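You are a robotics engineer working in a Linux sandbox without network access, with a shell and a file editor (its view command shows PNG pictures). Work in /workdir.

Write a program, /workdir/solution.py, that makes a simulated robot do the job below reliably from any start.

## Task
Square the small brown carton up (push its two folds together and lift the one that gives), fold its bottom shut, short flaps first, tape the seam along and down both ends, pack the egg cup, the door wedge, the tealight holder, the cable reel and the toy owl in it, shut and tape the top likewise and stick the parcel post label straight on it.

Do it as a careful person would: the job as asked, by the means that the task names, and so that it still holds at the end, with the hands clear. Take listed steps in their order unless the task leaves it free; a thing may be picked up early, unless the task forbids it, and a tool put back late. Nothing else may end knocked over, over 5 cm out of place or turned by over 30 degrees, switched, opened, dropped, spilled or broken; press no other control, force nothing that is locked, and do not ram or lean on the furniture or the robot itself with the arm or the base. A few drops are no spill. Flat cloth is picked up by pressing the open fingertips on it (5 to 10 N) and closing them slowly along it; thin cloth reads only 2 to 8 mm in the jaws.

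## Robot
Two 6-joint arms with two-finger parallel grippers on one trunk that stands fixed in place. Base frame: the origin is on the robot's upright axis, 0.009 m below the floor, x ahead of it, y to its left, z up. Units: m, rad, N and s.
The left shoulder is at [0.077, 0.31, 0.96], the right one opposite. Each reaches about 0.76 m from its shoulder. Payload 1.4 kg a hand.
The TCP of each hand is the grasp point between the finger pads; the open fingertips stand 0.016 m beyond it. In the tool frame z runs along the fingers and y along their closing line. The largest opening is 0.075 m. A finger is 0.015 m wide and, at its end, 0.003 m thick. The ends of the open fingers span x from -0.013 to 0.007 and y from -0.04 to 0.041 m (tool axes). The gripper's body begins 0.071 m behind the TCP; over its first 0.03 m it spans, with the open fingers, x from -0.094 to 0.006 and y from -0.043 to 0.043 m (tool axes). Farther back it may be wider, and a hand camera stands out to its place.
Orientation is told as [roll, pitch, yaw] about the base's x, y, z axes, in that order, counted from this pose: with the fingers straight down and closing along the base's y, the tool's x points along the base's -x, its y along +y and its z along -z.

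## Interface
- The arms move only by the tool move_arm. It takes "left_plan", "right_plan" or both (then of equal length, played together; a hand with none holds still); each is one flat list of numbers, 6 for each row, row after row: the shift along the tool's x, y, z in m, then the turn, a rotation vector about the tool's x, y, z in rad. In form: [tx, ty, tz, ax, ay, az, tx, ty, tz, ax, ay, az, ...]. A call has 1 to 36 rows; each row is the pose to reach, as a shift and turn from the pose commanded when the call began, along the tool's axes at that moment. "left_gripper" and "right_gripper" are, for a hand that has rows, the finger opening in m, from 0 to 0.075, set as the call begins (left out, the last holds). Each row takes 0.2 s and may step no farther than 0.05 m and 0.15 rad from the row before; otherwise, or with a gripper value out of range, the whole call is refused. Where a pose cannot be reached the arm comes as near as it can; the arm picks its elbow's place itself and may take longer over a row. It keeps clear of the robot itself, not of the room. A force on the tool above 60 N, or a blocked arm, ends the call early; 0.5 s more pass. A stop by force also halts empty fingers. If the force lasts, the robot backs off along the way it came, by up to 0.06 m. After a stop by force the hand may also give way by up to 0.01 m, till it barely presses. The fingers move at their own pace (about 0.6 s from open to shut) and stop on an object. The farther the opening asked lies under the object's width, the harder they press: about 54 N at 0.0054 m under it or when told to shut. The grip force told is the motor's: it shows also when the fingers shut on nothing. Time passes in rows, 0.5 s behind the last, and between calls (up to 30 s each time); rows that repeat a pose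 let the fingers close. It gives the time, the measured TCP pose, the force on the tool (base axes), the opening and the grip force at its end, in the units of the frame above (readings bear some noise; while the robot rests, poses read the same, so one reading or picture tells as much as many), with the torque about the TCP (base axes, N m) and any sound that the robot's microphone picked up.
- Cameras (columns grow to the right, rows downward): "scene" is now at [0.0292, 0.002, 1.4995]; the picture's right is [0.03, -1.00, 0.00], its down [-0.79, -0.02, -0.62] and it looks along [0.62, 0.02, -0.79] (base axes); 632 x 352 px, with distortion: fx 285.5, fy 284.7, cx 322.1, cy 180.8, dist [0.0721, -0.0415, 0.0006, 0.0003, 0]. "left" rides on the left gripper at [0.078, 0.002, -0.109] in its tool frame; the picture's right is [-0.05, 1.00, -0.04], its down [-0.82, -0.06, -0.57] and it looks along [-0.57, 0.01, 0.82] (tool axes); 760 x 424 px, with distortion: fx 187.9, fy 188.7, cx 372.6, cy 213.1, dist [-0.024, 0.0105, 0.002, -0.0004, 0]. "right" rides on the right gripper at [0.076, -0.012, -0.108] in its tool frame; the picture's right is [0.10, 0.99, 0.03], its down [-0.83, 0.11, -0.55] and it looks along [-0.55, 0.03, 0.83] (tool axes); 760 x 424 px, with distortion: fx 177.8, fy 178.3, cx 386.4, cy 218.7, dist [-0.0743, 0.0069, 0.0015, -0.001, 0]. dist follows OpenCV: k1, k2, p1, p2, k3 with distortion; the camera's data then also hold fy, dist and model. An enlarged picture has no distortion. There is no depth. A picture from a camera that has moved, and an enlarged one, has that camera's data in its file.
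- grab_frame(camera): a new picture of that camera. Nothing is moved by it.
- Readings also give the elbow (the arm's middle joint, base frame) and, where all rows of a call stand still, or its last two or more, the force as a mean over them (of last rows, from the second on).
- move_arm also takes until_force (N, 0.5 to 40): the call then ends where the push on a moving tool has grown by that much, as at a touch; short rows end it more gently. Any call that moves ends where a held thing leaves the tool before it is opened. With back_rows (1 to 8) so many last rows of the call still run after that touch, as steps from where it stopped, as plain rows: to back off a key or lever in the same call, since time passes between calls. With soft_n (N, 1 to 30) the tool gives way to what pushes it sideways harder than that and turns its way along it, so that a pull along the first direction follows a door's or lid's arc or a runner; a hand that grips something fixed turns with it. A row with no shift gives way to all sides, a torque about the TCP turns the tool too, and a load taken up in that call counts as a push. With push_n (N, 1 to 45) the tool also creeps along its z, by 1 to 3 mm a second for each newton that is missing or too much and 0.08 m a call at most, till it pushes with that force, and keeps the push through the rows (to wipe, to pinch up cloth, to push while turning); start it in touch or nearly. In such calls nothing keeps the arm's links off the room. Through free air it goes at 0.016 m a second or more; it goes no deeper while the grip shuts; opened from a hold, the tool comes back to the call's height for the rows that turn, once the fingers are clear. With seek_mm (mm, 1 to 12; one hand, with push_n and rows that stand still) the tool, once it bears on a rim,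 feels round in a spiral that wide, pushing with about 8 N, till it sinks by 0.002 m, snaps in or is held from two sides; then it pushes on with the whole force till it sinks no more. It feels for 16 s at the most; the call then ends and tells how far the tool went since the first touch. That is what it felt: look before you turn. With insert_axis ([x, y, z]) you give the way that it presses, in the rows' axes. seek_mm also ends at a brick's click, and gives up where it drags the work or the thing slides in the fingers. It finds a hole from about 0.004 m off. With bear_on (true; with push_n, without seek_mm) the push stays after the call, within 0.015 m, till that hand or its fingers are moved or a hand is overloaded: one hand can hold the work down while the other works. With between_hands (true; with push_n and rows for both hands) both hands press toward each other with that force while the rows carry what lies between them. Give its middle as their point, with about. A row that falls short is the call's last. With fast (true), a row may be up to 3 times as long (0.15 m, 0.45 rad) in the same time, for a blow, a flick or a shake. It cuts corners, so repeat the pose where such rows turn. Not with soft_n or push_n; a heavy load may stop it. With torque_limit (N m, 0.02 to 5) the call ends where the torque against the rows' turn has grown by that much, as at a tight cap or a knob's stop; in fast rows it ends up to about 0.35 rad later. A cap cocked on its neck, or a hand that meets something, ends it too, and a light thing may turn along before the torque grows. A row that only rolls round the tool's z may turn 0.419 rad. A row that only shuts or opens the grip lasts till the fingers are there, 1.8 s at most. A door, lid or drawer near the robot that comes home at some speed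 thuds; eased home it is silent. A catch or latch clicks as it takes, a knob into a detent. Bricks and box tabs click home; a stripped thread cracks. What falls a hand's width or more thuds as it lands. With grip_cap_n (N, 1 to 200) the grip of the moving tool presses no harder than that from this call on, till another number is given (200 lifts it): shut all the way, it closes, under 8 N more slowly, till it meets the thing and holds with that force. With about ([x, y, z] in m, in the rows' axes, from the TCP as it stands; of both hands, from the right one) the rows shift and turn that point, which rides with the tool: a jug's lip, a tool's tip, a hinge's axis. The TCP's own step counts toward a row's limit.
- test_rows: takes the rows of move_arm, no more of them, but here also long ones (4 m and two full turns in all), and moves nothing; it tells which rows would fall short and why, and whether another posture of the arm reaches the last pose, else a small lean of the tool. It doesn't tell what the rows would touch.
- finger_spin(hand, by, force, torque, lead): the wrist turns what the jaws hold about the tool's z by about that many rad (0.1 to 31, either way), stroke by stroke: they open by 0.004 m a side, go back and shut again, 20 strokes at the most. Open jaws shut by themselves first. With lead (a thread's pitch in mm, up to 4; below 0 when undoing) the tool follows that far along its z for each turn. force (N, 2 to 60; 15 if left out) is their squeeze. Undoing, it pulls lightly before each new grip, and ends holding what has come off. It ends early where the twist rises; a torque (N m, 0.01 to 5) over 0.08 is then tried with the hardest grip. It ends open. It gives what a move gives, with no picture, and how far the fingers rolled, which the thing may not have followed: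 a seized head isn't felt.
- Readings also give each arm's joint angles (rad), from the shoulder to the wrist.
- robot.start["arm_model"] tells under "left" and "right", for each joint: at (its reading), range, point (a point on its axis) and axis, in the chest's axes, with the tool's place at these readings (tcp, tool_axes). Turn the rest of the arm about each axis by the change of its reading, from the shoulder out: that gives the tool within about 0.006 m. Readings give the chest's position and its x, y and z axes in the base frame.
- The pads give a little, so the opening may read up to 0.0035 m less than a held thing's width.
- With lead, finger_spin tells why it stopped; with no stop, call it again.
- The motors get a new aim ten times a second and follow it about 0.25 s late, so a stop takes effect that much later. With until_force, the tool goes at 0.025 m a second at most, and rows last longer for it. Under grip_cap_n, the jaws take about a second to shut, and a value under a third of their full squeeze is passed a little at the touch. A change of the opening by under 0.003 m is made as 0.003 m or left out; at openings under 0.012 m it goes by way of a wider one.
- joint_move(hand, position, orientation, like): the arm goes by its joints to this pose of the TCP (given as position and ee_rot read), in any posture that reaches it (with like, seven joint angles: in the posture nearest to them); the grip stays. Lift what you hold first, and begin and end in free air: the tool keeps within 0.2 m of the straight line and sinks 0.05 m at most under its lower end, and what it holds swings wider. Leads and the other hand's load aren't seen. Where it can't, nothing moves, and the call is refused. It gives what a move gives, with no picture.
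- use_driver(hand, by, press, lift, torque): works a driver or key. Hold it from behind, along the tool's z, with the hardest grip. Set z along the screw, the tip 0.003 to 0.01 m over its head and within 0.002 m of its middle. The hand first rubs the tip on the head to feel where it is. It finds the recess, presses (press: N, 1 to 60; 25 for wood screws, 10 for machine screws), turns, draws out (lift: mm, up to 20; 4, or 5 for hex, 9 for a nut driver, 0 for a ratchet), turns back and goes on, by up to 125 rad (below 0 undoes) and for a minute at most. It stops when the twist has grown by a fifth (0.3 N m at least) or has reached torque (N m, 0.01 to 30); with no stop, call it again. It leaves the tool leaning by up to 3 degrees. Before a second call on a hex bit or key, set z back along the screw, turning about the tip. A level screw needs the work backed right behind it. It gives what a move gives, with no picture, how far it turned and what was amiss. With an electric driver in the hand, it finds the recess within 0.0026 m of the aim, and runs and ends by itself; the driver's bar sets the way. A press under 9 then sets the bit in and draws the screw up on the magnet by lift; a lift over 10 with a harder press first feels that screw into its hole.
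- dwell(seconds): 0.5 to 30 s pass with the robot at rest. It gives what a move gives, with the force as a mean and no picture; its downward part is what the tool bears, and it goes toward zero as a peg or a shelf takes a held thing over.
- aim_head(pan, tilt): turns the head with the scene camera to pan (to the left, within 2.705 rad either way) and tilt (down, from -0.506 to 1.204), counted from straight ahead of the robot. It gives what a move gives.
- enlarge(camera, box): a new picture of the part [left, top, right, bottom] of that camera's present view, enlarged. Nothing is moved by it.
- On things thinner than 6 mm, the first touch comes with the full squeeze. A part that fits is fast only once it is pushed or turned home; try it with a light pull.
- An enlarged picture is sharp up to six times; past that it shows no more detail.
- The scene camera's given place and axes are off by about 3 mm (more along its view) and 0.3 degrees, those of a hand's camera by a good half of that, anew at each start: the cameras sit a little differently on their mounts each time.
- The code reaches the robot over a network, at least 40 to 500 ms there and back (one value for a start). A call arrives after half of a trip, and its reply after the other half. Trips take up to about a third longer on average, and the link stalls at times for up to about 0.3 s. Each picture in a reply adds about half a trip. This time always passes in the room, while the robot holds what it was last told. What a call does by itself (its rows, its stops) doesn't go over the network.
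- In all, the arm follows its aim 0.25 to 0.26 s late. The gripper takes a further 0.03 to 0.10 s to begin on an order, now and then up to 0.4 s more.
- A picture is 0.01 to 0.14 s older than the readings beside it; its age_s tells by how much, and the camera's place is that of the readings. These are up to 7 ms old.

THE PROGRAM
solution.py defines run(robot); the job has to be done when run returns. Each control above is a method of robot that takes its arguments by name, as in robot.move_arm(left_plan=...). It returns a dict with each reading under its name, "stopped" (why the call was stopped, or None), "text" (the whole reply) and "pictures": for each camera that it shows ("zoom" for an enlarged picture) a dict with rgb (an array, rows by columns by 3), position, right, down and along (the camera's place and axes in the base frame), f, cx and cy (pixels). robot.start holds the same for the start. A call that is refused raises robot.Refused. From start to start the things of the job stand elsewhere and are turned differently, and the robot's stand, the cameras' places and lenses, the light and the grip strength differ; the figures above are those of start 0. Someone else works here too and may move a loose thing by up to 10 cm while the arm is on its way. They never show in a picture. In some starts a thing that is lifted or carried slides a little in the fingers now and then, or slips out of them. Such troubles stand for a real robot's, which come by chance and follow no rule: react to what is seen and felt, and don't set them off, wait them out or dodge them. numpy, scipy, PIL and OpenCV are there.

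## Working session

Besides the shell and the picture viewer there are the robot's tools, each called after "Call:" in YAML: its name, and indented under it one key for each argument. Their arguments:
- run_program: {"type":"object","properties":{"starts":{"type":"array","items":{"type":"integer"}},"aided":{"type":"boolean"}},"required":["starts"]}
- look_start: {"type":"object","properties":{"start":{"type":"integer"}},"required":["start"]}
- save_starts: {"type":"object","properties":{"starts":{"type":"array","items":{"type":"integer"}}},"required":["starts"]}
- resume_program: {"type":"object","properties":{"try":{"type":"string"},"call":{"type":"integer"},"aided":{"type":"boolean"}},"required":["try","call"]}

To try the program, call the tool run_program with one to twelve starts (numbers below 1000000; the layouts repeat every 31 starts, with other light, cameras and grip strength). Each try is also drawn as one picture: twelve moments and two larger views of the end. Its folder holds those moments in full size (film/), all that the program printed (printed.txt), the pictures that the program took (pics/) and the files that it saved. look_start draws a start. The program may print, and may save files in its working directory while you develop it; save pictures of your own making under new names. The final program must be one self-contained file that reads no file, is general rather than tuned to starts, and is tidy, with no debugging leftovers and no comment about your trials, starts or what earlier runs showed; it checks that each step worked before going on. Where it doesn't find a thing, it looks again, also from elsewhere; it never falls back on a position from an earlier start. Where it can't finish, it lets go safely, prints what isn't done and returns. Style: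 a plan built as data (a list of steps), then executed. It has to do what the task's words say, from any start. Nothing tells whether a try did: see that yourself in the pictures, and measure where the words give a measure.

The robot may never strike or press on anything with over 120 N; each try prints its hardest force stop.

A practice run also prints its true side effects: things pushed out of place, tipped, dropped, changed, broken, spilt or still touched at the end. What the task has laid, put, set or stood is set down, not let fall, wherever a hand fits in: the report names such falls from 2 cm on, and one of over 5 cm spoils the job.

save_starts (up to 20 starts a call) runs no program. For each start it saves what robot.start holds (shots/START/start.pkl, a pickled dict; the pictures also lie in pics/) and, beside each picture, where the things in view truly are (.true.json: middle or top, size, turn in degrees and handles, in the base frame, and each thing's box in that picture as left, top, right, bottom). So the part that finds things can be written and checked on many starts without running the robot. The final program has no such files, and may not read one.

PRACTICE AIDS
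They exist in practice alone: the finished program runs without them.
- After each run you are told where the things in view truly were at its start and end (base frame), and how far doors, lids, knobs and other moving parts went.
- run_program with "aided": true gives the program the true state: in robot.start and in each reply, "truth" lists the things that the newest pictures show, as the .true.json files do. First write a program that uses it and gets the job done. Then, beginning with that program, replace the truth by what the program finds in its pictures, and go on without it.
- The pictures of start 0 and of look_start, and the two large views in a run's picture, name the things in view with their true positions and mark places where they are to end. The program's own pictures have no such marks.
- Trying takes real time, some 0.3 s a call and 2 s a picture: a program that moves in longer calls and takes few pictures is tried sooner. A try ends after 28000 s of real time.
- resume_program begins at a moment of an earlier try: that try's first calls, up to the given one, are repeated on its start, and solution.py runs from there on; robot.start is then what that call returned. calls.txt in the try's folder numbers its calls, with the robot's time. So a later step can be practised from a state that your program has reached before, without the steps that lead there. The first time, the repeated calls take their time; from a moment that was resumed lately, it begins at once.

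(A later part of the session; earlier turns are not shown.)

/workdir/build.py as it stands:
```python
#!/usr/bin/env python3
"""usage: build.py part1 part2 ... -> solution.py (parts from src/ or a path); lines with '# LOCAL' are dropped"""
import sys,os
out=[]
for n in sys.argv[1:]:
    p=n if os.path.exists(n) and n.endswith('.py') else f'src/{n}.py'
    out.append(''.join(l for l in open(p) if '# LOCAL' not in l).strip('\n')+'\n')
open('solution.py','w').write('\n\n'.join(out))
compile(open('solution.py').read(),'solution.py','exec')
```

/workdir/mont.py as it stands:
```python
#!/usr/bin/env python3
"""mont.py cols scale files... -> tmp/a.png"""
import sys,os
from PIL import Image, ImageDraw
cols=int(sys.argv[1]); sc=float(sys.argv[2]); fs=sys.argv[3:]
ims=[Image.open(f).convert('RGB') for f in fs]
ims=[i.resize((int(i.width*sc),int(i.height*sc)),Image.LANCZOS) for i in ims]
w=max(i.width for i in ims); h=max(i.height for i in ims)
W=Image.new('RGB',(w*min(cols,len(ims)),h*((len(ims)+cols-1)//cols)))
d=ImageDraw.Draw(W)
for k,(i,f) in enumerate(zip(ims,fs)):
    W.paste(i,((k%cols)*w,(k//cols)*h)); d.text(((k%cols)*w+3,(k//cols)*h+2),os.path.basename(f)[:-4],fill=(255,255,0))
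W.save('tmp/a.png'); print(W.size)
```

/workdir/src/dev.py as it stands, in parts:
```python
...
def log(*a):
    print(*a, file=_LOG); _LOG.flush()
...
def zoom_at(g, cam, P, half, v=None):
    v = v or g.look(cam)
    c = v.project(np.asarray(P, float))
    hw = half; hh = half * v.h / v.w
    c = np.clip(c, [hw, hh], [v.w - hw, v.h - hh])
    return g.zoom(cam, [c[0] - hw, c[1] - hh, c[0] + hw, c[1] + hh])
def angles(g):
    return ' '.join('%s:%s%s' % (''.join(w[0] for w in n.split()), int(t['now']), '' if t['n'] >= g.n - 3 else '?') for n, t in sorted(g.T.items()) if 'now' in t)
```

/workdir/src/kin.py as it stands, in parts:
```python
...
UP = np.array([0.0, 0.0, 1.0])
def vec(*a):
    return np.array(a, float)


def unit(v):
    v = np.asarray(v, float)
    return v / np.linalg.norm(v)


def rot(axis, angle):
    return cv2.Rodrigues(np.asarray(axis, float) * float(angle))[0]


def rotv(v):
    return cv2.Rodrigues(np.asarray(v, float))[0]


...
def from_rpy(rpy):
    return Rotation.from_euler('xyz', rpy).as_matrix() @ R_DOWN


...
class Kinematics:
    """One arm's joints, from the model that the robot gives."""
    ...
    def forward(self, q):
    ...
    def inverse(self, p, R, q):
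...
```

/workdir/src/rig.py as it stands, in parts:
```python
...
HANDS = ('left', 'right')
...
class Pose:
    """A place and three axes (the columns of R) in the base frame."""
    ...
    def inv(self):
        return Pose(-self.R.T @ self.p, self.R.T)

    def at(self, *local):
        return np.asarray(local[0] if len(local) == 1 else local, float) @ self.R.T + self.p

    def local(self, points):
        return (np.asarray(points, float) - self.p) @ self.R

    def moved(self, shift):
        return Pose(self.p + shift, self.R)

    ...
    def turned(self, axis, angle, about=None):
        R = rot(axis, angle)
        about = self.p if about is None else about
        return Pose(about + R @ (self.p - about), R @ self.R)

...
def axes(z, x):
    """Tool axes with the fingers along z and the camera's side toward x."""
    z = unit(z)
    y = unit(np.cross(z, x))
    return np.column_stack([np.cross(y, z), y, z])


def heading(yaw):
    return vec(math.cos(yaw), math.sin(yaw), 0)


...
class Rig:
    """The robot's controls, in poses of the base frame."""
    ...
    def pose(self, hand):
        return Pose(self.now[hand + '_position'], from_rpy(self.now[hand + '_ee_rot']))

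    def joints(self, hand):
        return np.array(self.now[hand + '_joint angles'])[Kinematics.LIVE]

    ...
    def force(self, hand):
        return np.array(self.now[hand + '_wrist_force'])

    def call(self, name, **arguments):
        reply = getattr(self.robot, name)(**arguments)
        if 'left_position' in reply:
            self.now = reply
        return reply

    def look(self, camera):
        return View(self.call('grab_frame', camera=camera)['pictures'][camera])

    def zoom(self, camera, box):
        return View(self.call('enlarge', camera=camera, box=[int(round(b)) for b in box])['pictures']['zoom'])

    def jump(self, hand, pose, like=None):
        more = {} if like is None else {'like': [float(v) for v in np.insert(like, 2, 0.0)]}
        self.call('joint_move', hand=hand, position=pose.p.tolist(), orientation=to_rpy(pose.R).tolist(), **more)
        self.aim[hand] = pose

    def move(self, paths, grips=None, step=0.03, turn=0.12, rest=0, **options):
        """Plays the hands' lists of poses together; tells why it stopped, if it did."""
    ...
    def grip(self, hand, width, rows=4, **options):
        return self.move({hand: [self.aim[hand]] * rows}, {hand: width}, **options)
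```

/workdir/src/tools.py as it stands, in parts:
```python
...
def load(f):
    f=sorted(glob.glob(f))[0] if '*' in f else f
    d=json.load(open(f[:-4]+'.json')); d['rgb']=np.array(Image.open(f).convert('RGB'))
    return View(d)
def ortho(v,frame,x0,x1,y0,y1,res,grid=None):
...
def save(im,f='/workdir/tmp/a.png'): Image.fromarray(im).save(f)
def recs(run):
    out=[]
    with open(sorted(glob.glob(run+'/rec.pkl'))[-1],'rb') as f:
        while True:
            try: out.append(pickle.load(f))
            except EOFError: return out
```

View /workdir/tmp/a.png

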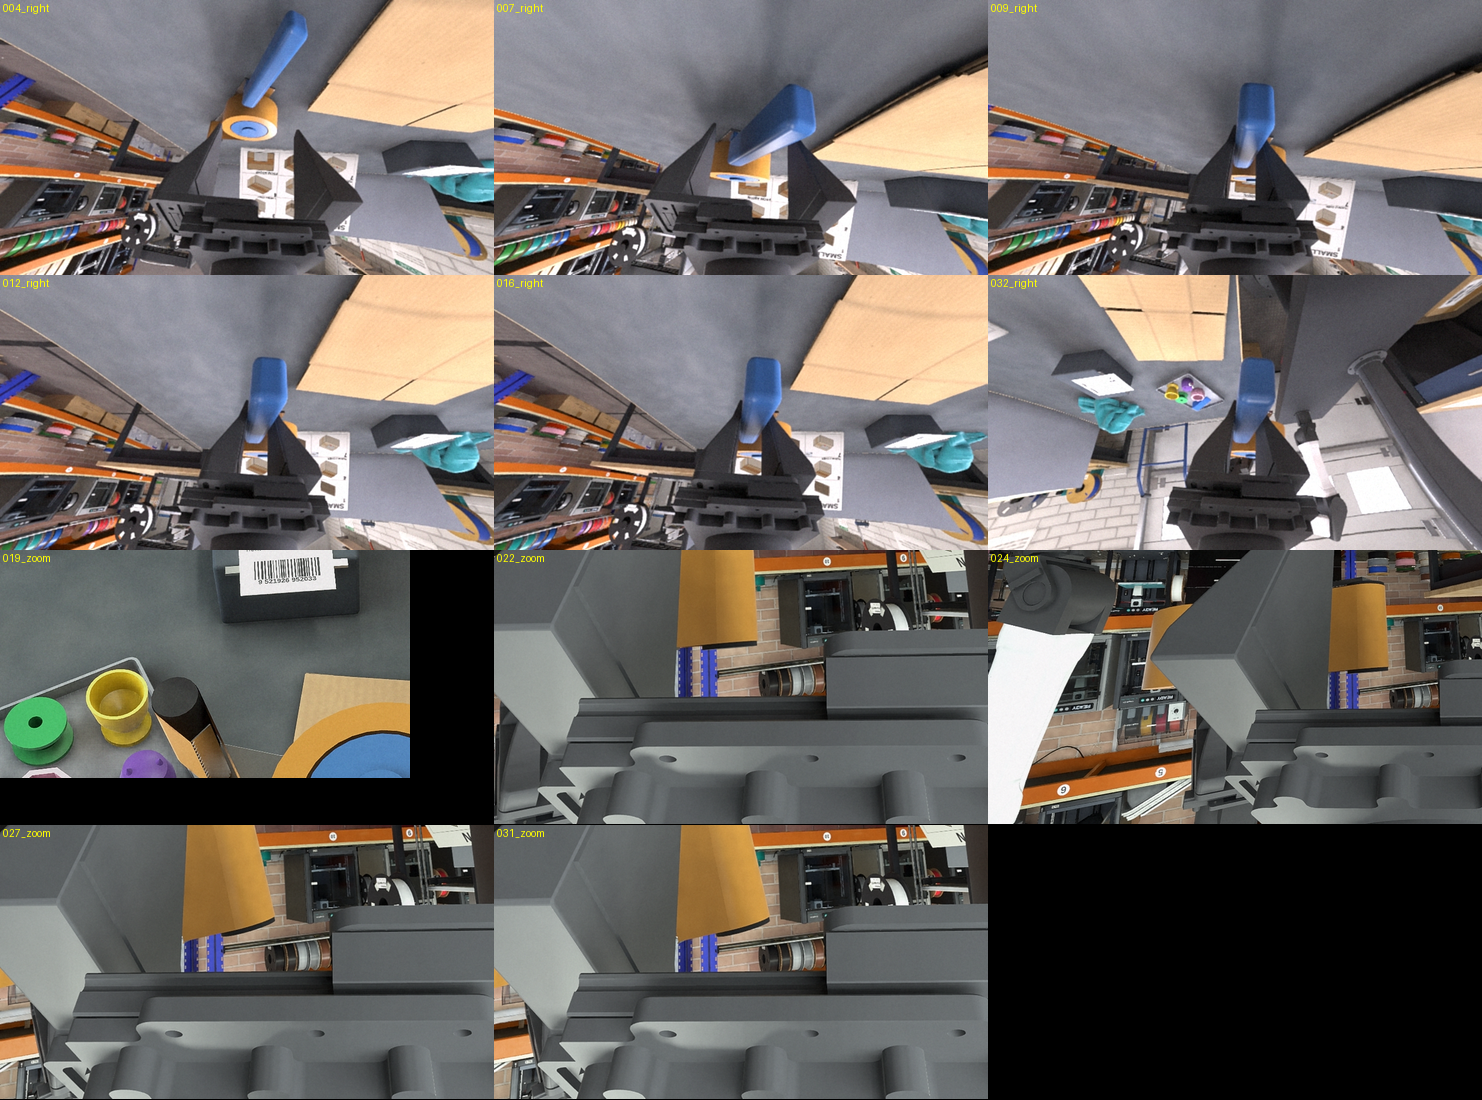

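```bash
cd /workdir; cat > exp/e1.py <<'EOF'
def run(robot):
    g=Rig(robot)
    g.jump('left',Pose([0.10,0.52,1.0],from_rpy([0,0,1.3])))
    H=vec(0.346,-0.488,0.774); yaw=np.radians(-33-3)
    P=Pose(H+vec(0,0,-0.004),from_rpy([0,-0.5,yaw]))
    g.jump('right',P.moved(vec(0,0,0.1)))
    g.call('aim_head',pan=0,tilt=1.2)
    # the left gripper from its side, its camera side
    for rpy in ([0,-1.57,-1.2],):
        pass
    L=Pose([0.25,0.0,1.05],axes([0.0,-1,0],[-0.9,0,-0.44]))
    log(g.kin['left'].inverse(L.p,L.R,g.joints('left')))
    g.jump('left',L); g.look('scene'); zoom_at(g,'scene',L.at(-0.02,0,-0.1),120)
    g.grip('left',0,5); g.look('left')
    L2=L.turned(vec(0,1,0),-np.pi/2)
    g.move({'left':L2},rest=2); zoom_at(g,'scene',L.at(-0.0,0,-0.07),90)
    g.grip('left',0.075,5); zoom_at(g,'scene',L.at(-0.0,0,-0.07),90)
    g.jump('left',Pose([0.10,0.52,1.0],from_rpy([0,0,1.3])))
    g.move({'right':P},step=0.015,rest=2)
    g.grip('right',0,6)
    g.move({'right':P.moved(vec(0,0,0.15))},step=0.015,rest=2)
    Q=Pose([0.28,-0.23,1.02],from_rpy([0,-0.6,1.3]))
    g.move({'right':[Pose([0.3,-0.3,1.0],from_rpy([0,-0.5,0.5])),Q]},rest=2)
    g.move({'right':Q.turned(vec(0,1,0),-0.55)},rest=2)
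    v=g.look('scene')
    head=Q.p+heading(1.3)*0.22
    zoom_at(g,'scene',head,53,v)
    zoom_at(g,'scene',Q.p+heading(1.3)*0.08,130,v)
    g.look('right')
    log(g.T.get('blue tape gun'))
EOF
./build.py kin rig dev exp/e1.py
```

```text
(no output)
```

Call:
run_program:
  starts: [6]
  aided: true

```text
start 6: the program ran to its end; ended at 35 s after 25 calls; force stops 0; side effects: order gun is still touched; picture: runs/009_start6/film.png
truly, at the start (base frame, m): small brown carton middle [0.425, -0.142, 0.747], turned -108.0 degrees; egg cup middle [0.553, 0.073, 0.771], turned -117.0 degrees; small brown carton inside top [0.382, -0.128, 0.823], turned -108.0 degrees; door wedge middle [0.495, 0.215, 0.765], turned -164.0 degrees; tealight holder middle [0.479, 0.135, 0.765], turned 154.0 degrees; cable reel middle [0.552, 0.139, 0.762], turned 97.0 degrees; toy owl middle [0.485, 0.058, 0.77], turned -80.0 degrees; parcel post label middle [0.663, -0.077, 0.82], turned -96.0 degrees; small brown carton left bottom flap middle [0.354, -0.083, 0.753], turned to 0.0 degrees (shut 90.0, open 0.0); small brown carton front bottom flap middle [0.34, -0.115, 0.747], turned to 0.0 degrees (shut 90.0, open 0.0); small brown carton left wall middle [0.435, -0.108, 0.753], turned to 2.0 degrees (shut 90.0, open 0.0); small brown carton back bottom flap middle [0.295, -0.258, 0.756], turned to 0.0 degrees (shut 90.0, open 0.0); small brown carton back wall middle [0.379, -0.285, 0.756], turned to 178.0 degrees (shut 90.0, open 0.0); small brown carton right bottom flap middle [0.288, -0.292, 0.749], turned to -0.0 degrees (shut 90.0, open 0.0); small brown carton left top flap middle [0.516, -0.134, 0.753], turned to 0.0 degrees (shut 90.0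, open 0.0); small brown carton front top flap middle [0.509, -0.168, 0.747], turned to 0.0 degrees (shut 90.0, open 0.0)
truly, at the end (base frame, m): small brown carton middle [0.425, -0.142, 0.747], turned -108.0 degrees; egg cup middle [0.553, 0.073, 0.771], turned -117.0 degrees; small brown carton inside top [0.382, -0.128, 0.823], turned -108.0 degrees; door wedge middle [0.495, 0.215, 0.765], turned -164.0 degrees; tealight holder middle [0.479, 0.135, 0.765], turned 154.0 degrees; cable reel middle [0.552, 0.139, 0.762], turned 97.0 degrees; toy owl middle [0.485, 0.058, 0.77], turned -80.0 degrees; parcel post label middle [0.663, -0.077, 0.82], turned -96.0 degrees; blue tape gun middle [0.269, -0.143, 1.009], turned 80.0 degrees; small brown carton back bottom flap middle [0.295, -0.258, 0.756], turned to 0.0 degrees (shut 90.0, open 0.0); small brown carton right bottom flap middle [0.288, -0.292, 0.749], turned to -0.0 degrees (shut 90.0, open 0.0); small brown carton back wall middle [0.379, -0.285, 0.756], turned to 178.0 degrees (shut 90.0, open 0.0); small brown carton front bottom flap middle [0.34, -0.115, 0.747], turned to 0.0 degrees (shut 90.0, open 0.0); small brown carton left bottom flap middle [0.354, -0.083, 0.753], turned to 0.0 degrees (shut 90.0, open 0.0); small brown carton back top flap middle [0.464, -0.311, 0.756], turned to 0.0 degrees (shut 90.0, open 0.0); small brown carton left wall middle [0.435, -0.108, 0.753], turned to 2.0 degrees (shut 90.0, open 0.0)
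truly, parts that move: small brown carton left bottom flap turns from 90 (shut) to 0 (open) degrees: 0 at the start, 0 to 0 on the way, 0 at the end; small brown carton front bottom flap turns from 90 (shut) to 0 (open) degrees: 0 at the start, 0 to 0 on the way, 0 at the end; small brown carton left wall turns from 90 (shut) to 0 (open) degrees: 2 at the start, 2 to 2 on the way, 2 at the end; small brown carton back bottom flap turns from 90 (shut) to 0 (open) degrees: 0 at the start, 0 to 0 on the way, 0 at the end; small brown carton back wall turns from 90 (shut) to 0 (open) degrees: 178 at the start, 178 to 178 on the way, 178 at the end; small brown carton right bottom flap turns from 90 (shut) to 0 (open) degrees: -0 at the start, -0 to -0 on the way, -0 at the end; small brown carton left top flap turns from 90 (shut) to 0 (open) degrees: 0 at the start, 0 to 0 on the way, 0 at the end; small brown carton front top flap turns from 90 (shut) to 0 (open) degrees: 0 at the start, 0 to 0 on the way, 0 at the end
```

```bash
cd /workdir; R=$(ls -d runs/* | tail -1); ./mont.py 2 1.1 $R/pics/*zoom.png $R/pics/0*[1-9]_left.png; grep -v "grab_frame\|enlarge" $R/log.txt | tail -24
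```

```text
     r [0.3474 -0.4877 0.8687 | 0.1 -28.3 -36.0] F[1.1, -1.4, 1.0] w0.0749
#3 aim_head t=4.3 {'pan': 0, 'tilt': 1.2}
(array([ 0.5276, -0.1085,  2.5735, -0.8945,  0.5276,  1.1165]), 9.532656863247105e-05)
#4 joint_move t=6.7 {'hand': 'left'}
     l [0.2518 -0.0006 1.0548 | -90.2 -26.7 0.7] F[0.6, 0.0, 0.8] w0.0749
#8 move_arm t=9.6 {'left_gripper': 0.0}
     l [0.2512 -0.0002 1.0520 | -90.3 -26.5 0.4] F[-0.5, 0.1, 0.7] w0.0000
#10 move_arm t=13.8 
     l [0.2507 -0.0004 1.0505 | 90.2 -64.4 179.5] F[1.0, -0.4, 0.4] w0.0000
#13 move_arm t=16.9 {'left_gripper': 0.075}
     l [0.2506 -0.0001 1.0519 | 90.3 -63.8 179.7] F[0.5, 0.2, 0.8] w0.0746
#16 joint_move t=19.6 {'hand': 'left'}
     l [0.1011 0.5182 0.9993 | -0.3 -0.1 74.7] F[-0.2, -1.8, -1.4] w0.0746
#17 move_arm t=22.1 
     r [0.3475 -0.4886 0.7732 | 0.1 -29.0 -36.0] F[0.2, -0.6, 0.2] w0.0749
#18 move_arm t=24.4 {'right_gripper': 0.0}
     r [0.3479 -0.4883 0.7722 | 0.4 -29.1 -36.1] F[-1.6, 0.3, 4.5] w0.0218
#19 move_arm t=27.5 
     r [0.3241 -0.4749 0.8979 | -0.9 -21.5 -35.5] F[-0.4, -0.1, -5.4] w0.0218
#20 move_arm t=32.0 
     r [0.2712 -0.2436 1.0084 | 1.5 -29.5 72.7] F[-1.4, -0.4, -5.3] w0.0218
#21 move_arm t=34.1 
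     r [0.2668 -0.2389 1.0005 | -32.1 -34.5 92.7] F[0.4, -1.3, -3.8] w0.0218
{'name': 'blue tape gun', 'centre': [0.269, -0.143, 1.009], 'size': [0.307, 0.125, 0.058], 'yaw': 80.0, 'tilt': 31, 'foot_top_z': [0.933, 1.085], 'handles': [[0.268, -0.238, 1.006]], 'n': 25}Traceback (most recent call last):
  File "/workdir/./mont.py", line 6, in <module>
    ims=[Image.open(f).convert('RGB') for f in fs]
         ~~~~~~~~~~^^^
    fp = builtins.open(filename, "rb")
FileNotFoundError: [Errno 2] No such file or directory: 'runs/009_start6/pics/0*[1-9]_left.png'
```

View /workdir/tmp/a.png

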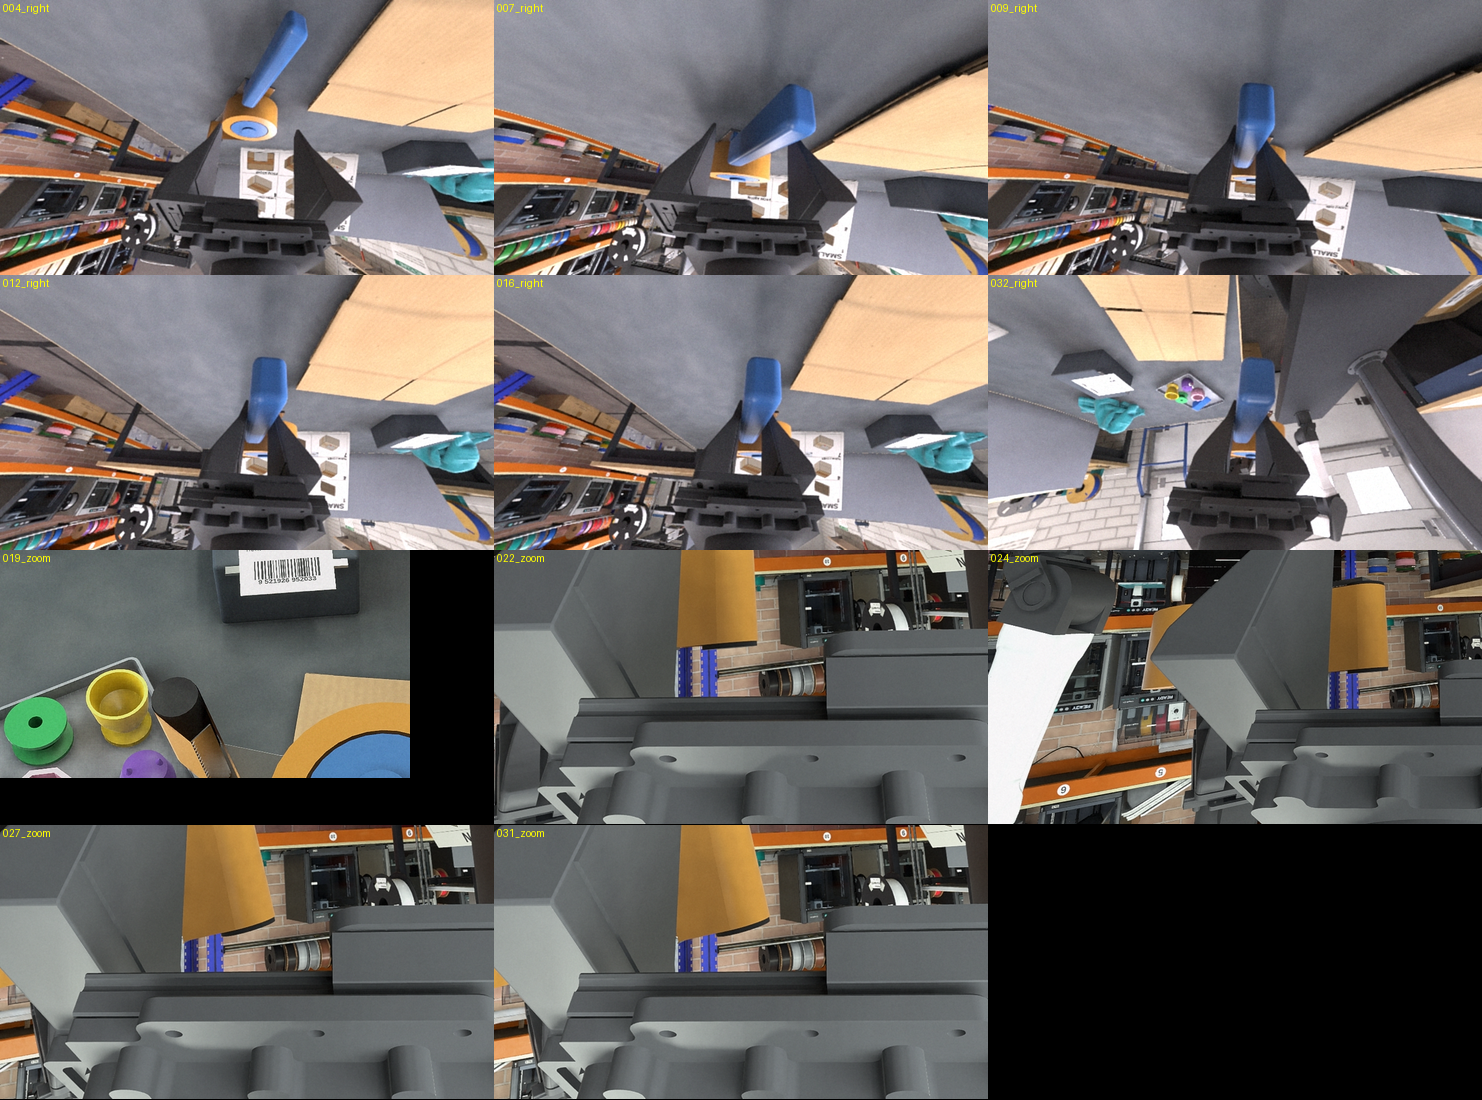

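```bash
cd /workdir; sed -i 's/^cols=int(sys.argv\[1\]); sc=float(sys.argv\[2\]); fs=sys.argv\[3:\]/cols=int(sys.argv[1]); sc=float(sys.argv[2]); fs=[f for f in sys.argv[3:] if os.path.exists(f)]/' mont.py; cat > tmp/t.py <<'EOF'
import sys; sys.path.insert(0,'src')
from tools import *
R='runs/009_start6'
rs=recs(R); fs=sorted(glob.glob(R+'/pics/*zoom.png'))
zs=[];last=None
for r in rs:
    if 'left_position' in r: last=r
    if r['name']=='enlarge': zs.append(last)
def P(r,h): return Pose(r[h+'_position'],from_rpy(r[h+'_ee_rot']))
T=P(zs[0],'left')
a=ortho(load(fs[0]),Pose(T.p,T.R[:,[2,0,1]]*[1,-1,-1]),-0.25,0.03,-0.11,0.12,0.0004,0.02)
T=P(zs[1],'left')
b=ortho(load(fs[1]),Pose(T.at(-0.03,0,0),T.R[:,[2,1,0]]*[1,1,-1]),-0.14,0.03,-0.115,0.115,0.0004,0.02)
T=P(zs[2],'left')
c=ortho(load(fs[2]),Pose(T.at(-0.03,0,0),T.R[:,[2,1,0]]*[1,1,-1]),-0.14,0.03,-0.115,0.115,0.0004,0.02)
top=np.hstack([a[:575],b[:575],c[:575]])
bot=np.hstack([load(fs[3]).rgb,load(fs[4]).rgb]); bot=cv2.resize(bot,(top.shape[1],int(bot.shape[0]*top.shape[1]/bot.shape[1])))
top=(255*(top/255.)**0.6).astype(np.uint8)
save(np.vstack([top,bot]))
EOF
python3 tmp/t.py
```

```text
(no output)
```

View /workdir/tmp/a.png

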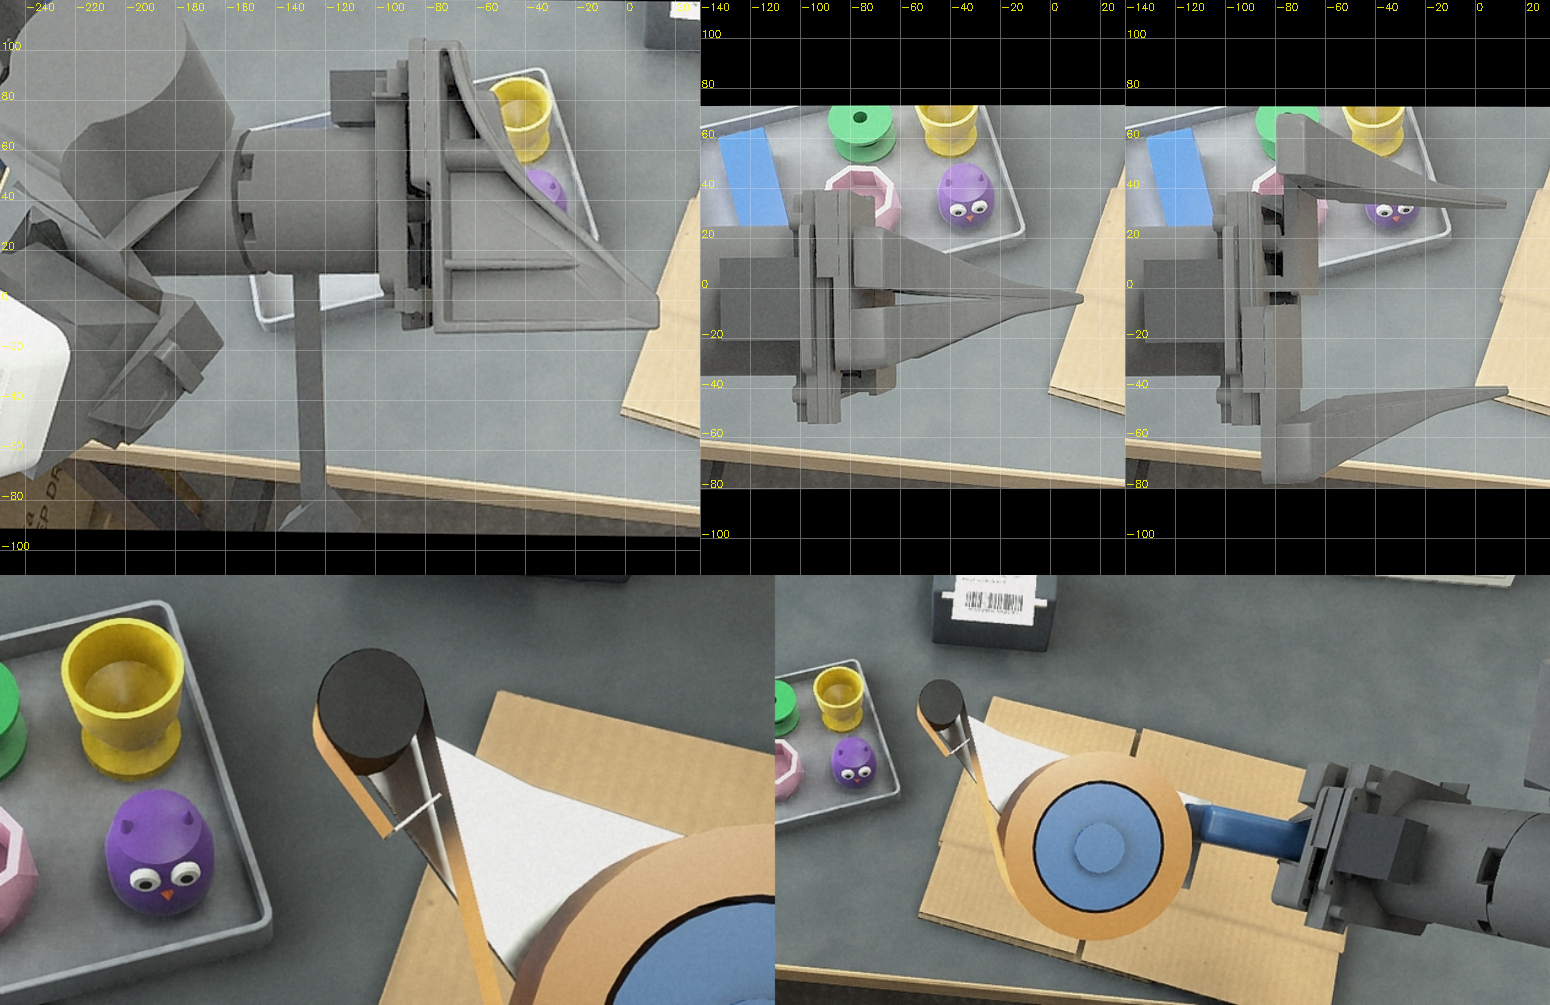

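```bash
cd /workdir; cat > tmp/t.py <<'EOF'
import sys; sys.path.insert(0,'src')
from tools import *
R='runs/009_start6'
rs=recs(R); fs=sorted(glob.glob(R+'/pics/*zoom.png'))
def P(r,h): return Pose(r[h+'_position'],from_rpy(r[h+'_ee_rot']))
G0=Pose([0.346,-0.488,0.798],rot(UP,np.radians(-33)))
G=P(rs[20],'right')*P(rs[17],'right').inv()*G0
a=ortho(load(fs[4]),G,-0.07,0.26,-0.04,0.11,0.0003,0.01)
b=ortho(load('runs/007_start6/pics/*zoom.png'),G0,-0.07,0.26,-0.04,0.11,0.0003,0.01)
save(np.vstack([a,b]))
EOF
python3 tmp/t.py
```

```text
(no output)
```

View /workdir/tmp/a.png

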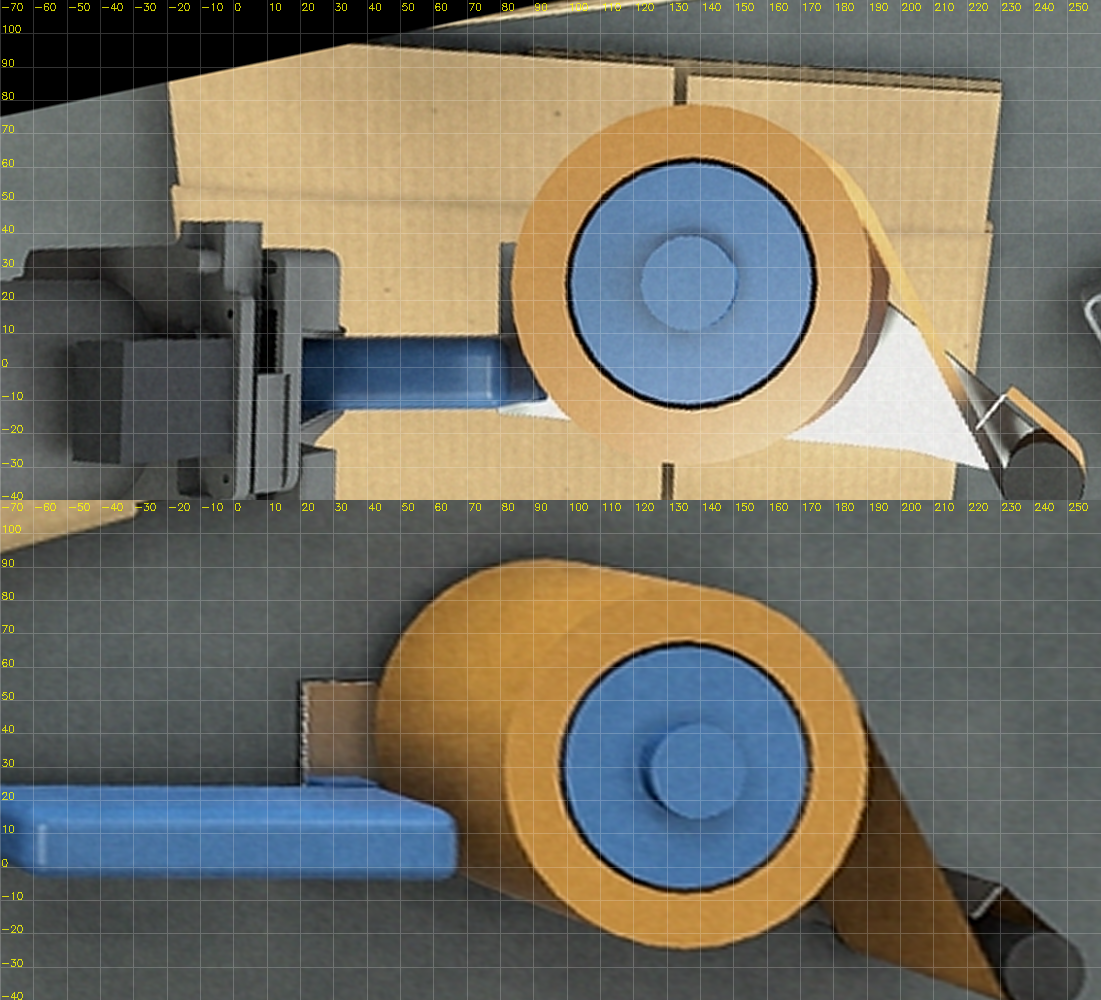

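```bash
cd /workdir
cat > exp/e2.py <<'EOF'
def tip(p,z,x):
    R=axes(z,x); return Pose(p-0.016*R[:,2],R)
def run(robot):
    g=Rig(robot)
    c=[t for t in robot.start['truth'] if t['name']=='small brown carton'][0]
    zt=c['foot_top_z'][0]
    C=Pose([*c['centre'][:2],zt],rot(UP,np.radians(c['yaw']))); u,v=C.R[:,0],C.R[:,1]
    g.call('aim_head',pan=-0.2,tilt=1.1)
    def L(uu,z,t=25): t=np.radians(t); return tip(C.at(uu,0,z),u*np.sin(t)-UP*np.cos(t),-v)
    def Rr(uu,z,t=25): t=np.radians(t); return tip(C.at(uu,0,z),-u*np.sin(t)-UP*np.cos(t),-v)
    def show(tag):
        g.look('scene'); log('>>',tag,angles(g),g.T['carton']['centre'],g.T['carton']['tilt'],'L',C.local(g.pose('left').at(0,0,0.016)),'R',C.local(g.pose('right').at(0,0,0.016)),g.force('left'),g.force('right'))
    g.move({'left':L(-0.13,0.08),'right':Rr(0.285,0.08)},{'left':0,'right':0})
    g.move({'left':L(-0.125,-0.003),'right':Rr(0.28,-0.003)},step=0.015,rest=2); show('down')
    g.move({'left':L(-0.113+0.02,-0.002),'right':Rr(0.263-0.02,-0.002)},step=0.005,rest=2); show('squeeze')
    def arc(a,press): 
        a=np.radians(a); f=vec(0.11+0.15*np.cos(a),0.15*np.sin(a)); d=unit(f-vec(-0.11,0))
        r=0.15-0.025*min(1,a/0.8)
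        t=vec(0.11+r*np.cos(a),r*np.sin(a))
        return t-press*d
    for a0,a1,pr in ((0,10,0.02),(10,25,0.02),(25,50,0.015),(50,90,0.012)):
        g.move({'left':[L(-0.113+pr,-0.002,25+a*0.15) for a in np.linspace(a0,a1,6)[1:]],'right':[Rr(*arc(a,pr),25+a*0.2) for a in np.linspace(a0,a1,6)[1:]]},step=0.01,rest=1); show(a1)
    g.move({'right':[Rr(*arc(90,-0.04),43),Rr(0.25,0.12,43)]},step=0.005,rest=1); show('free')
    g.call('dwell',seconds=10); show('later')
EOF
./build.py kin rig dev exp/e2.py
```

```text
(no output)
```

Call:
run_program:
  starts: [3]
  aided: true

```text
start 3: the program ran to its end; ended at 39 s after 18 calls; force stops 0; side effects: none; picture: runs/010_start3/film.png
truly, at the start (base frame, m): small brown carton middle [0.396, -0.068, 0.746], turned -95.0 degrees; egg cup middle [0.378, 0.333, 0.771], turned 122.0 degrees; small brown carton inside top [0.352, -0.065, 0.823], turned -95.0 degrees; door wedge middle [0.343, 0.177, 0.764], turned 136.0 degrees; tealight holder middle [0.402, 0.225, 0.765], turned -14.0 degrees; cable reel middle [0.331, 0.258, 0.762], turned -177.0 degrees; toy owl middle [0.461, 0.284, 0.767], turned 38.0 degrees; parcel post label middle [0.613, 0.117, 0.82], turned -82.0 degrees; small brown carton left bottom flap middle [0.315, -0.026, 0.753], turned to 0.0 degrees (shut 90.0, open 0.0); small brown carton front bottom flap middle [0.308, -0.061, 0.746], turned to 0.0 degrees (shut 90.0, open 0.0); order tray middle [0.384, 0.242, 0.752], turned -39.0 degrees; small brown carton left wall middle [0.399, -0.033, 0.753], turned to 2.0 degrees (shut 90.0, open 0.0); small brown carton back bottom flap middle [0.295, -0.21, 0.756], turned to 0.0 degrees (shut 90.0, open 0.0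); small brown carton back wall middle [0.383, -0.218, 0.756], turned to 178.0 degrees (shut 90.0, open 0.0); small brown carton left top flap middle [0.484, -0.041, 0.753], turned to 0.0 degrees (shut 90.0, open 0.0); small brown carton front top flap middle [0.485, -0.076, 0.746], turned to 0.0 degrees (shut 90.0, open 0.0)
truly, at the end (base frame, m): small brown carton middle [0.397, -0.049, 0.746], turned -97.0 degrees; egg cup middle [0.378, 0.333, 0.771], turned 122.0 degrees; small brown carton inside top [0.353, -0.044, 0.823], turned -97.0 degrees; door wedge middle [0.343, 0.177, 0.764], turned 136.0 degrees; tealight holder middle [0.402, 0.225, 0.765], turned -14.0 degrees; cable reel middle [0.331, 0.258, 0.762], turned -177.0 degrees; toy owl middle [0.461, 0.284, 0.767], turned 38.0 degrees; parcel post label middle [0.613, 0.117, 0.82], turned -82.0 degrees; small brown carton left wall middle [0.401, -0.014, 0.753], turned to 2.0 degrees (shut 90.0, open 0.0); small brown carton left top flap middle [0.486, -0.024, 0.753], turned to 0.2 degrees (shut 90.0, open 0.0); small brown carton left bottom flap middle [0.317, -0.004, 0.753], turned to 0.2 degrees (shut 90.0, open 0.0); small brown carton front top flap middle [0.486, -0.059, 0.747], turned to 0.1 degrees (shut 90.0, open 0.0); small brown carton front bottom flap middle [0.309, -0.039, 0.746], turned to -0.0 degrees (shut 90.0, open 0.0); small brown carton right wall middle [0.376, -0.233, 0.749], turned to 2.0 degrees (shut 90.0, open 0.0); order tray middle [0.384, 0.242, 0.752], turned -39.0 degrees; small brown carton right top flap middle [0.461, -0.243, 0.749], turned to -0.0 degrees (shut 90.0, open 0.0)
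truly, parts that move: small brown carton left bottom flap turns from 90 (shut) to 0 (open) degrees: 0 at the start, 0 to 0.2 on the way, 0.2 at the end; small brown carton front bottom flap turns from 90 (shut) to 0 (open) degrees: 0 at the start, 0 to 0 on the way, -0 at the end; small brown carton left wall turns from 90 (shut) to 0 (open) degrees: 2 at the start, 2 to 2 on the way, 2 at the end; small brown carton back bottom flap turns from 90 (shut) to 0 (open) degrees: 0 at the start, 0 to 0 on the way, 0 at the end; small brown carton back wall turns from 90 (shut) to 0 (open) degrees: 178 at the start, 178 to 178 on the way, 178 at the end; small brown carton left top flap turns from 90 (shut) to 0 (open) degrees: 0 at the start, 0 to 0.2 on the way, 0.2 at the end; small brown carton front top flap turns from 90 (shut) to 0 (open) degrees: 0 at the start, 0 to 0.1 on the way, 0.1 at the end; small brown carton back top flap turns from 90 (shut) to 0 (open) degrees: 0 at the start, 0 to 0.4 on the way, 0.4 at the end
```

```bash
cd /workdir; R=$(ls -d runs/* | tail -1); ./mont.py 3 0.75 $(ls $R/pics/*scene.png | tail -9); grep ">>\|!!" $R/log.txt
```

```text
(1422, 792)
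>> down bbf:0 btf:0 bw:178 fbf:0 ftf:0 lbf:0 ltf:0 lw:2 [0.396, -0.068, 0.746] 0 L [-0.1257  0.0037  0.0036] R [0.2831 0.0015 0.0009] [0.4 1.9 3.6] [ 0.3 -1.3  2.7]
>> squeeze bbf:0 btf:0 bw:178 fbf:0 ftf:0 lbf:0 ltf:0 lw:2 [0.396, -0.071, 0.746] 0 L [-0.0973  0.0003  0.0042] R [0.2602 0.0058 0.0005] [-1.6  3.   3.1] [ 0.7 -5.8  5. ]
>> 10 bbf:0 btf:0 bw:178 fbf:0 ftf:0 lbf:0 ltf:0 lw:2 [0.396, -0.068, 0.75] 2 L [-0.0991  0.0013  0.004 ] R [0.2573 0.0044 0.0122] [0.8 1.2 2.9] [ 0.6 -5.9  0.6]
>> 25 bbf:0 btf:0 bw:178 fbf:0 ftf:0 lbf:0 ltf:0 lw:2 [0.398, -0.067, 0.758] 6 L [-0.1002  0.0014  0.0045] R [0.2527 0.0081 0.0401] [0.4 2.8 2.9] [-0.2 -9.3 -0.7]
>> 50 bbf:0 btf:0 bw:178 fbf:0 ftf:0 lbf:0 ltf:0 lw:2 [0.402, -0.058, 0.768] 11 L [-0.1083  0.0023  0.0046] R [0.238  0.0188 0.0719] [-0.6  6.2  4.3] [ -1.1 -15.1   1.8]
>> 90 bbf:0 btf:0 bw:178 fbf:0 ftf:0 lbf:0 ltf:0 lw:2 [0.425, -0.044, 0.78] 17 L [-0.1215  0.003   0.0043] R [0.2041 0.0868 0.1082] [-0.4  7.9  5.7] [  2.8 -26.    7. ]
>> free bbf:0 btf:0 bw:178 fbf:0 ftf:0 lbf:0 ltf:0 lw:2 [0.397, -0.049, 0.746] 0 L [-0.1211  0.0029  0.0045] R [ 0.2502 -0.0006  0.121 ] [-0.2  6.6  5.8] [-0.5  0.7  0.2]
>> later bbf:0? btf:0 bw:178 fbf:0 ftf:0 lbf:0 ltf:0 lw:2 [0.397, -0.049, 0.746] 0 L [-0.1211  0.0029  0.0045] R [ 0.2502 -0.0006  0.121 ] [1.6 7.8 7.3] [-0.9  0.1  0.4]
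```

View /workdir/tmp/a.png

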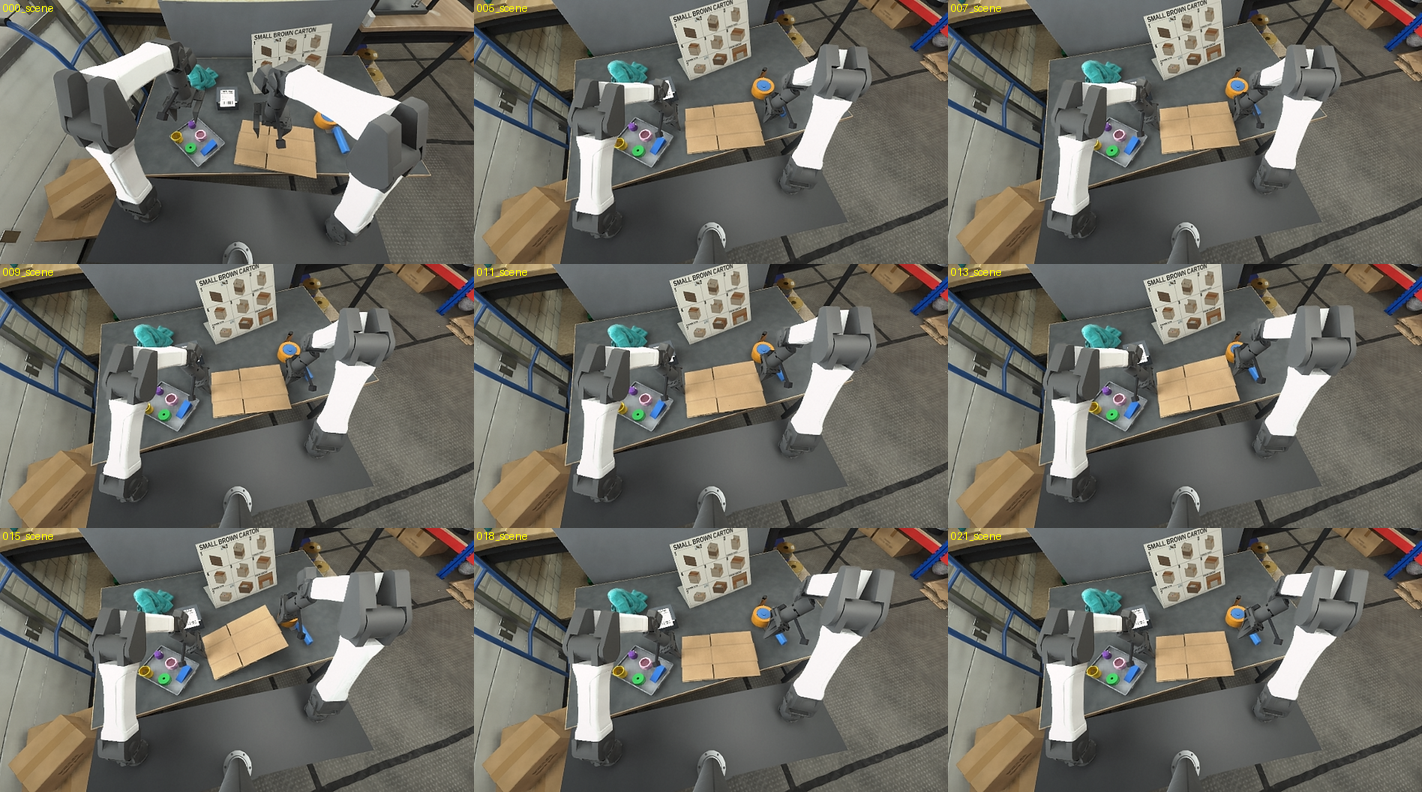

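```bash
cd /workdir; cat >> src/tools.py <<'EOF'
def P(r,h): return Pose(r[h+'_position'],from_rpy(r[h+'_ee_rot']))
def start(n): return pickle.load(open(f'/workdir/shots/{n}/start.pkl','rb'))
_s=start(0); KIN={h:Kinematics(_s['arm_model'][h],np.array(_s['chest position'])) for h in HANDS}
EOF
cat > tmp/t.py <<'EOF'
import sys; sys.path.insert(0,'src')
from tools import *
for R,n in (('runs/010_start3',3),('runs/009_start6',6)):
    s=start(n); aim={h:P(s,h) for h in HANDS}
    for r in recs(R):
        a=r['args']
        for h in HANDS:
            if r['name']=='joint_move' and a['hand']==h: aim[h]=Pose(a['position'],from_rpy(a['orientation']))
            elif h+'_plan' in a:
                l=a[h+'_plan'][-6:]; aim[h]=aim[h]*Pose(l[:3],rotv(l[3:]))
            else: continue
            if h=='left': continue
            q=np.array(r[h+'_joint angles'])[Kinematics.LIVE]; K=KIN[h]
            qc,e=K.inverse(aim[h].p,aim[h].R,q)
            p,Rm,pts,ax=K.forward(q)
            tau=np.cross(ax,p-pts)@r[h+'_wrist_force']+ax@r[h+'_torque']
            print(r['n'],'dq',np.round(q-qc,3),'tau',np.round(tau,2),'fk',np.round(1000*(p-r[h+'_position']),1))
EOF
python3 tmp/t.py
```

```text
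2 dq [ 0.003 -0.011  0.006 -0.002  0.009  0.005] tau [ 0.18 -0.1  -0.02  0.09 -0.08  0.08] fk [ 0.3 -0.3  0. ]
3 dq [-0.003 -0.016  0.003  0.003  0.01  -0.004] tau [-0.36 -0.89 -0.56  0.06  0.09 -0.01] fk [-0.6 -0.1 -0. ]
5 dq [-0.027 -0.008 -0.02   0.01   0.039 -0.021] tau [-1.8  -1.94 -1.55 -0.24  0.58 -0.18] fk [ 0.5 -0.3 -0.2]
7 dq [-0.027  0.017 -0.008 -0.028  0.087 -0.026] tau [-1.9  -0.61 -0.96 -0.49  0.92 -0.19] fk [-0.1 -0.1 -0.2]
9 dq [-0.042  0.008 -0.005 -0.04   0.137 -0.034] tau [-3.04 -0.15 -0.73 -0.55  1.49 -0.34] fk [-0.8 -0.1 -0.4]
11 dq [-0.071 -0.    -0.015 -0.052  0.214 -0.069] tau [-4.95 -0.87 -1.14 -0.47  2.33 -0.67] fk [-0.4 -0.  -0.3]
13 dq [-0.139 -0.038 -0.053 -0.175  0.348 -0.111] tau [-10.32  -3.21  -3.93  -1.68   3.74  -1.1 ] fk [ 0.  -0.3  0. ]
15 dq [ 0.004 -0.011  0.004 -0.005  0.013  0.006] tau [ 0.18 -0.01  0.17  0.14 -0.08  0.03] fk [ 0.4 -0.5  0. ]
2 dq [ 0.003  0.011 -0.009  0.004 -0.002 -0.   ] tau [-0.2  -0.47 -0.89 -0.46  0.08 -0.01] fk [ 0.3 -0.   0.2]
17 dq [-0.001 -0.009 -0.003  0.005 -0.001 -0.002] tau [-0.15 -0.12 -0.22 -0.09  0.07  0.  ] fk [-0.2 -0.6 -0.1]
18 dq [ 0.001 -0.006 -0.001  0.    -0.006  0.   ] tau [-0.16 -1.2  -0.4  -0.03 -0.11  0.03] fk [ 0.   0.6 -0.2]
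19 dq [ 0.001  0.032  0.026  0.065  0.006 -0.003] tau [-0.09  2.05  2.06  0.76  0.09 -0.06] fk [ 0.1 -0.   0.2]
20 dq [-0.006  0.003  0.027  0.024  0.072 -0.003] tau [-0.04  1.05  1.82  0.55  0.76  0.04] fk [-0.  -0.1 -0.6]
21 dq [-0.009  0.016  0.01   0.081  0.03  -0.018] tau [-0.27  0.84  1.52  0.57  0.73 -0.21] fk [ 0.2 -0.1  0.1]
```

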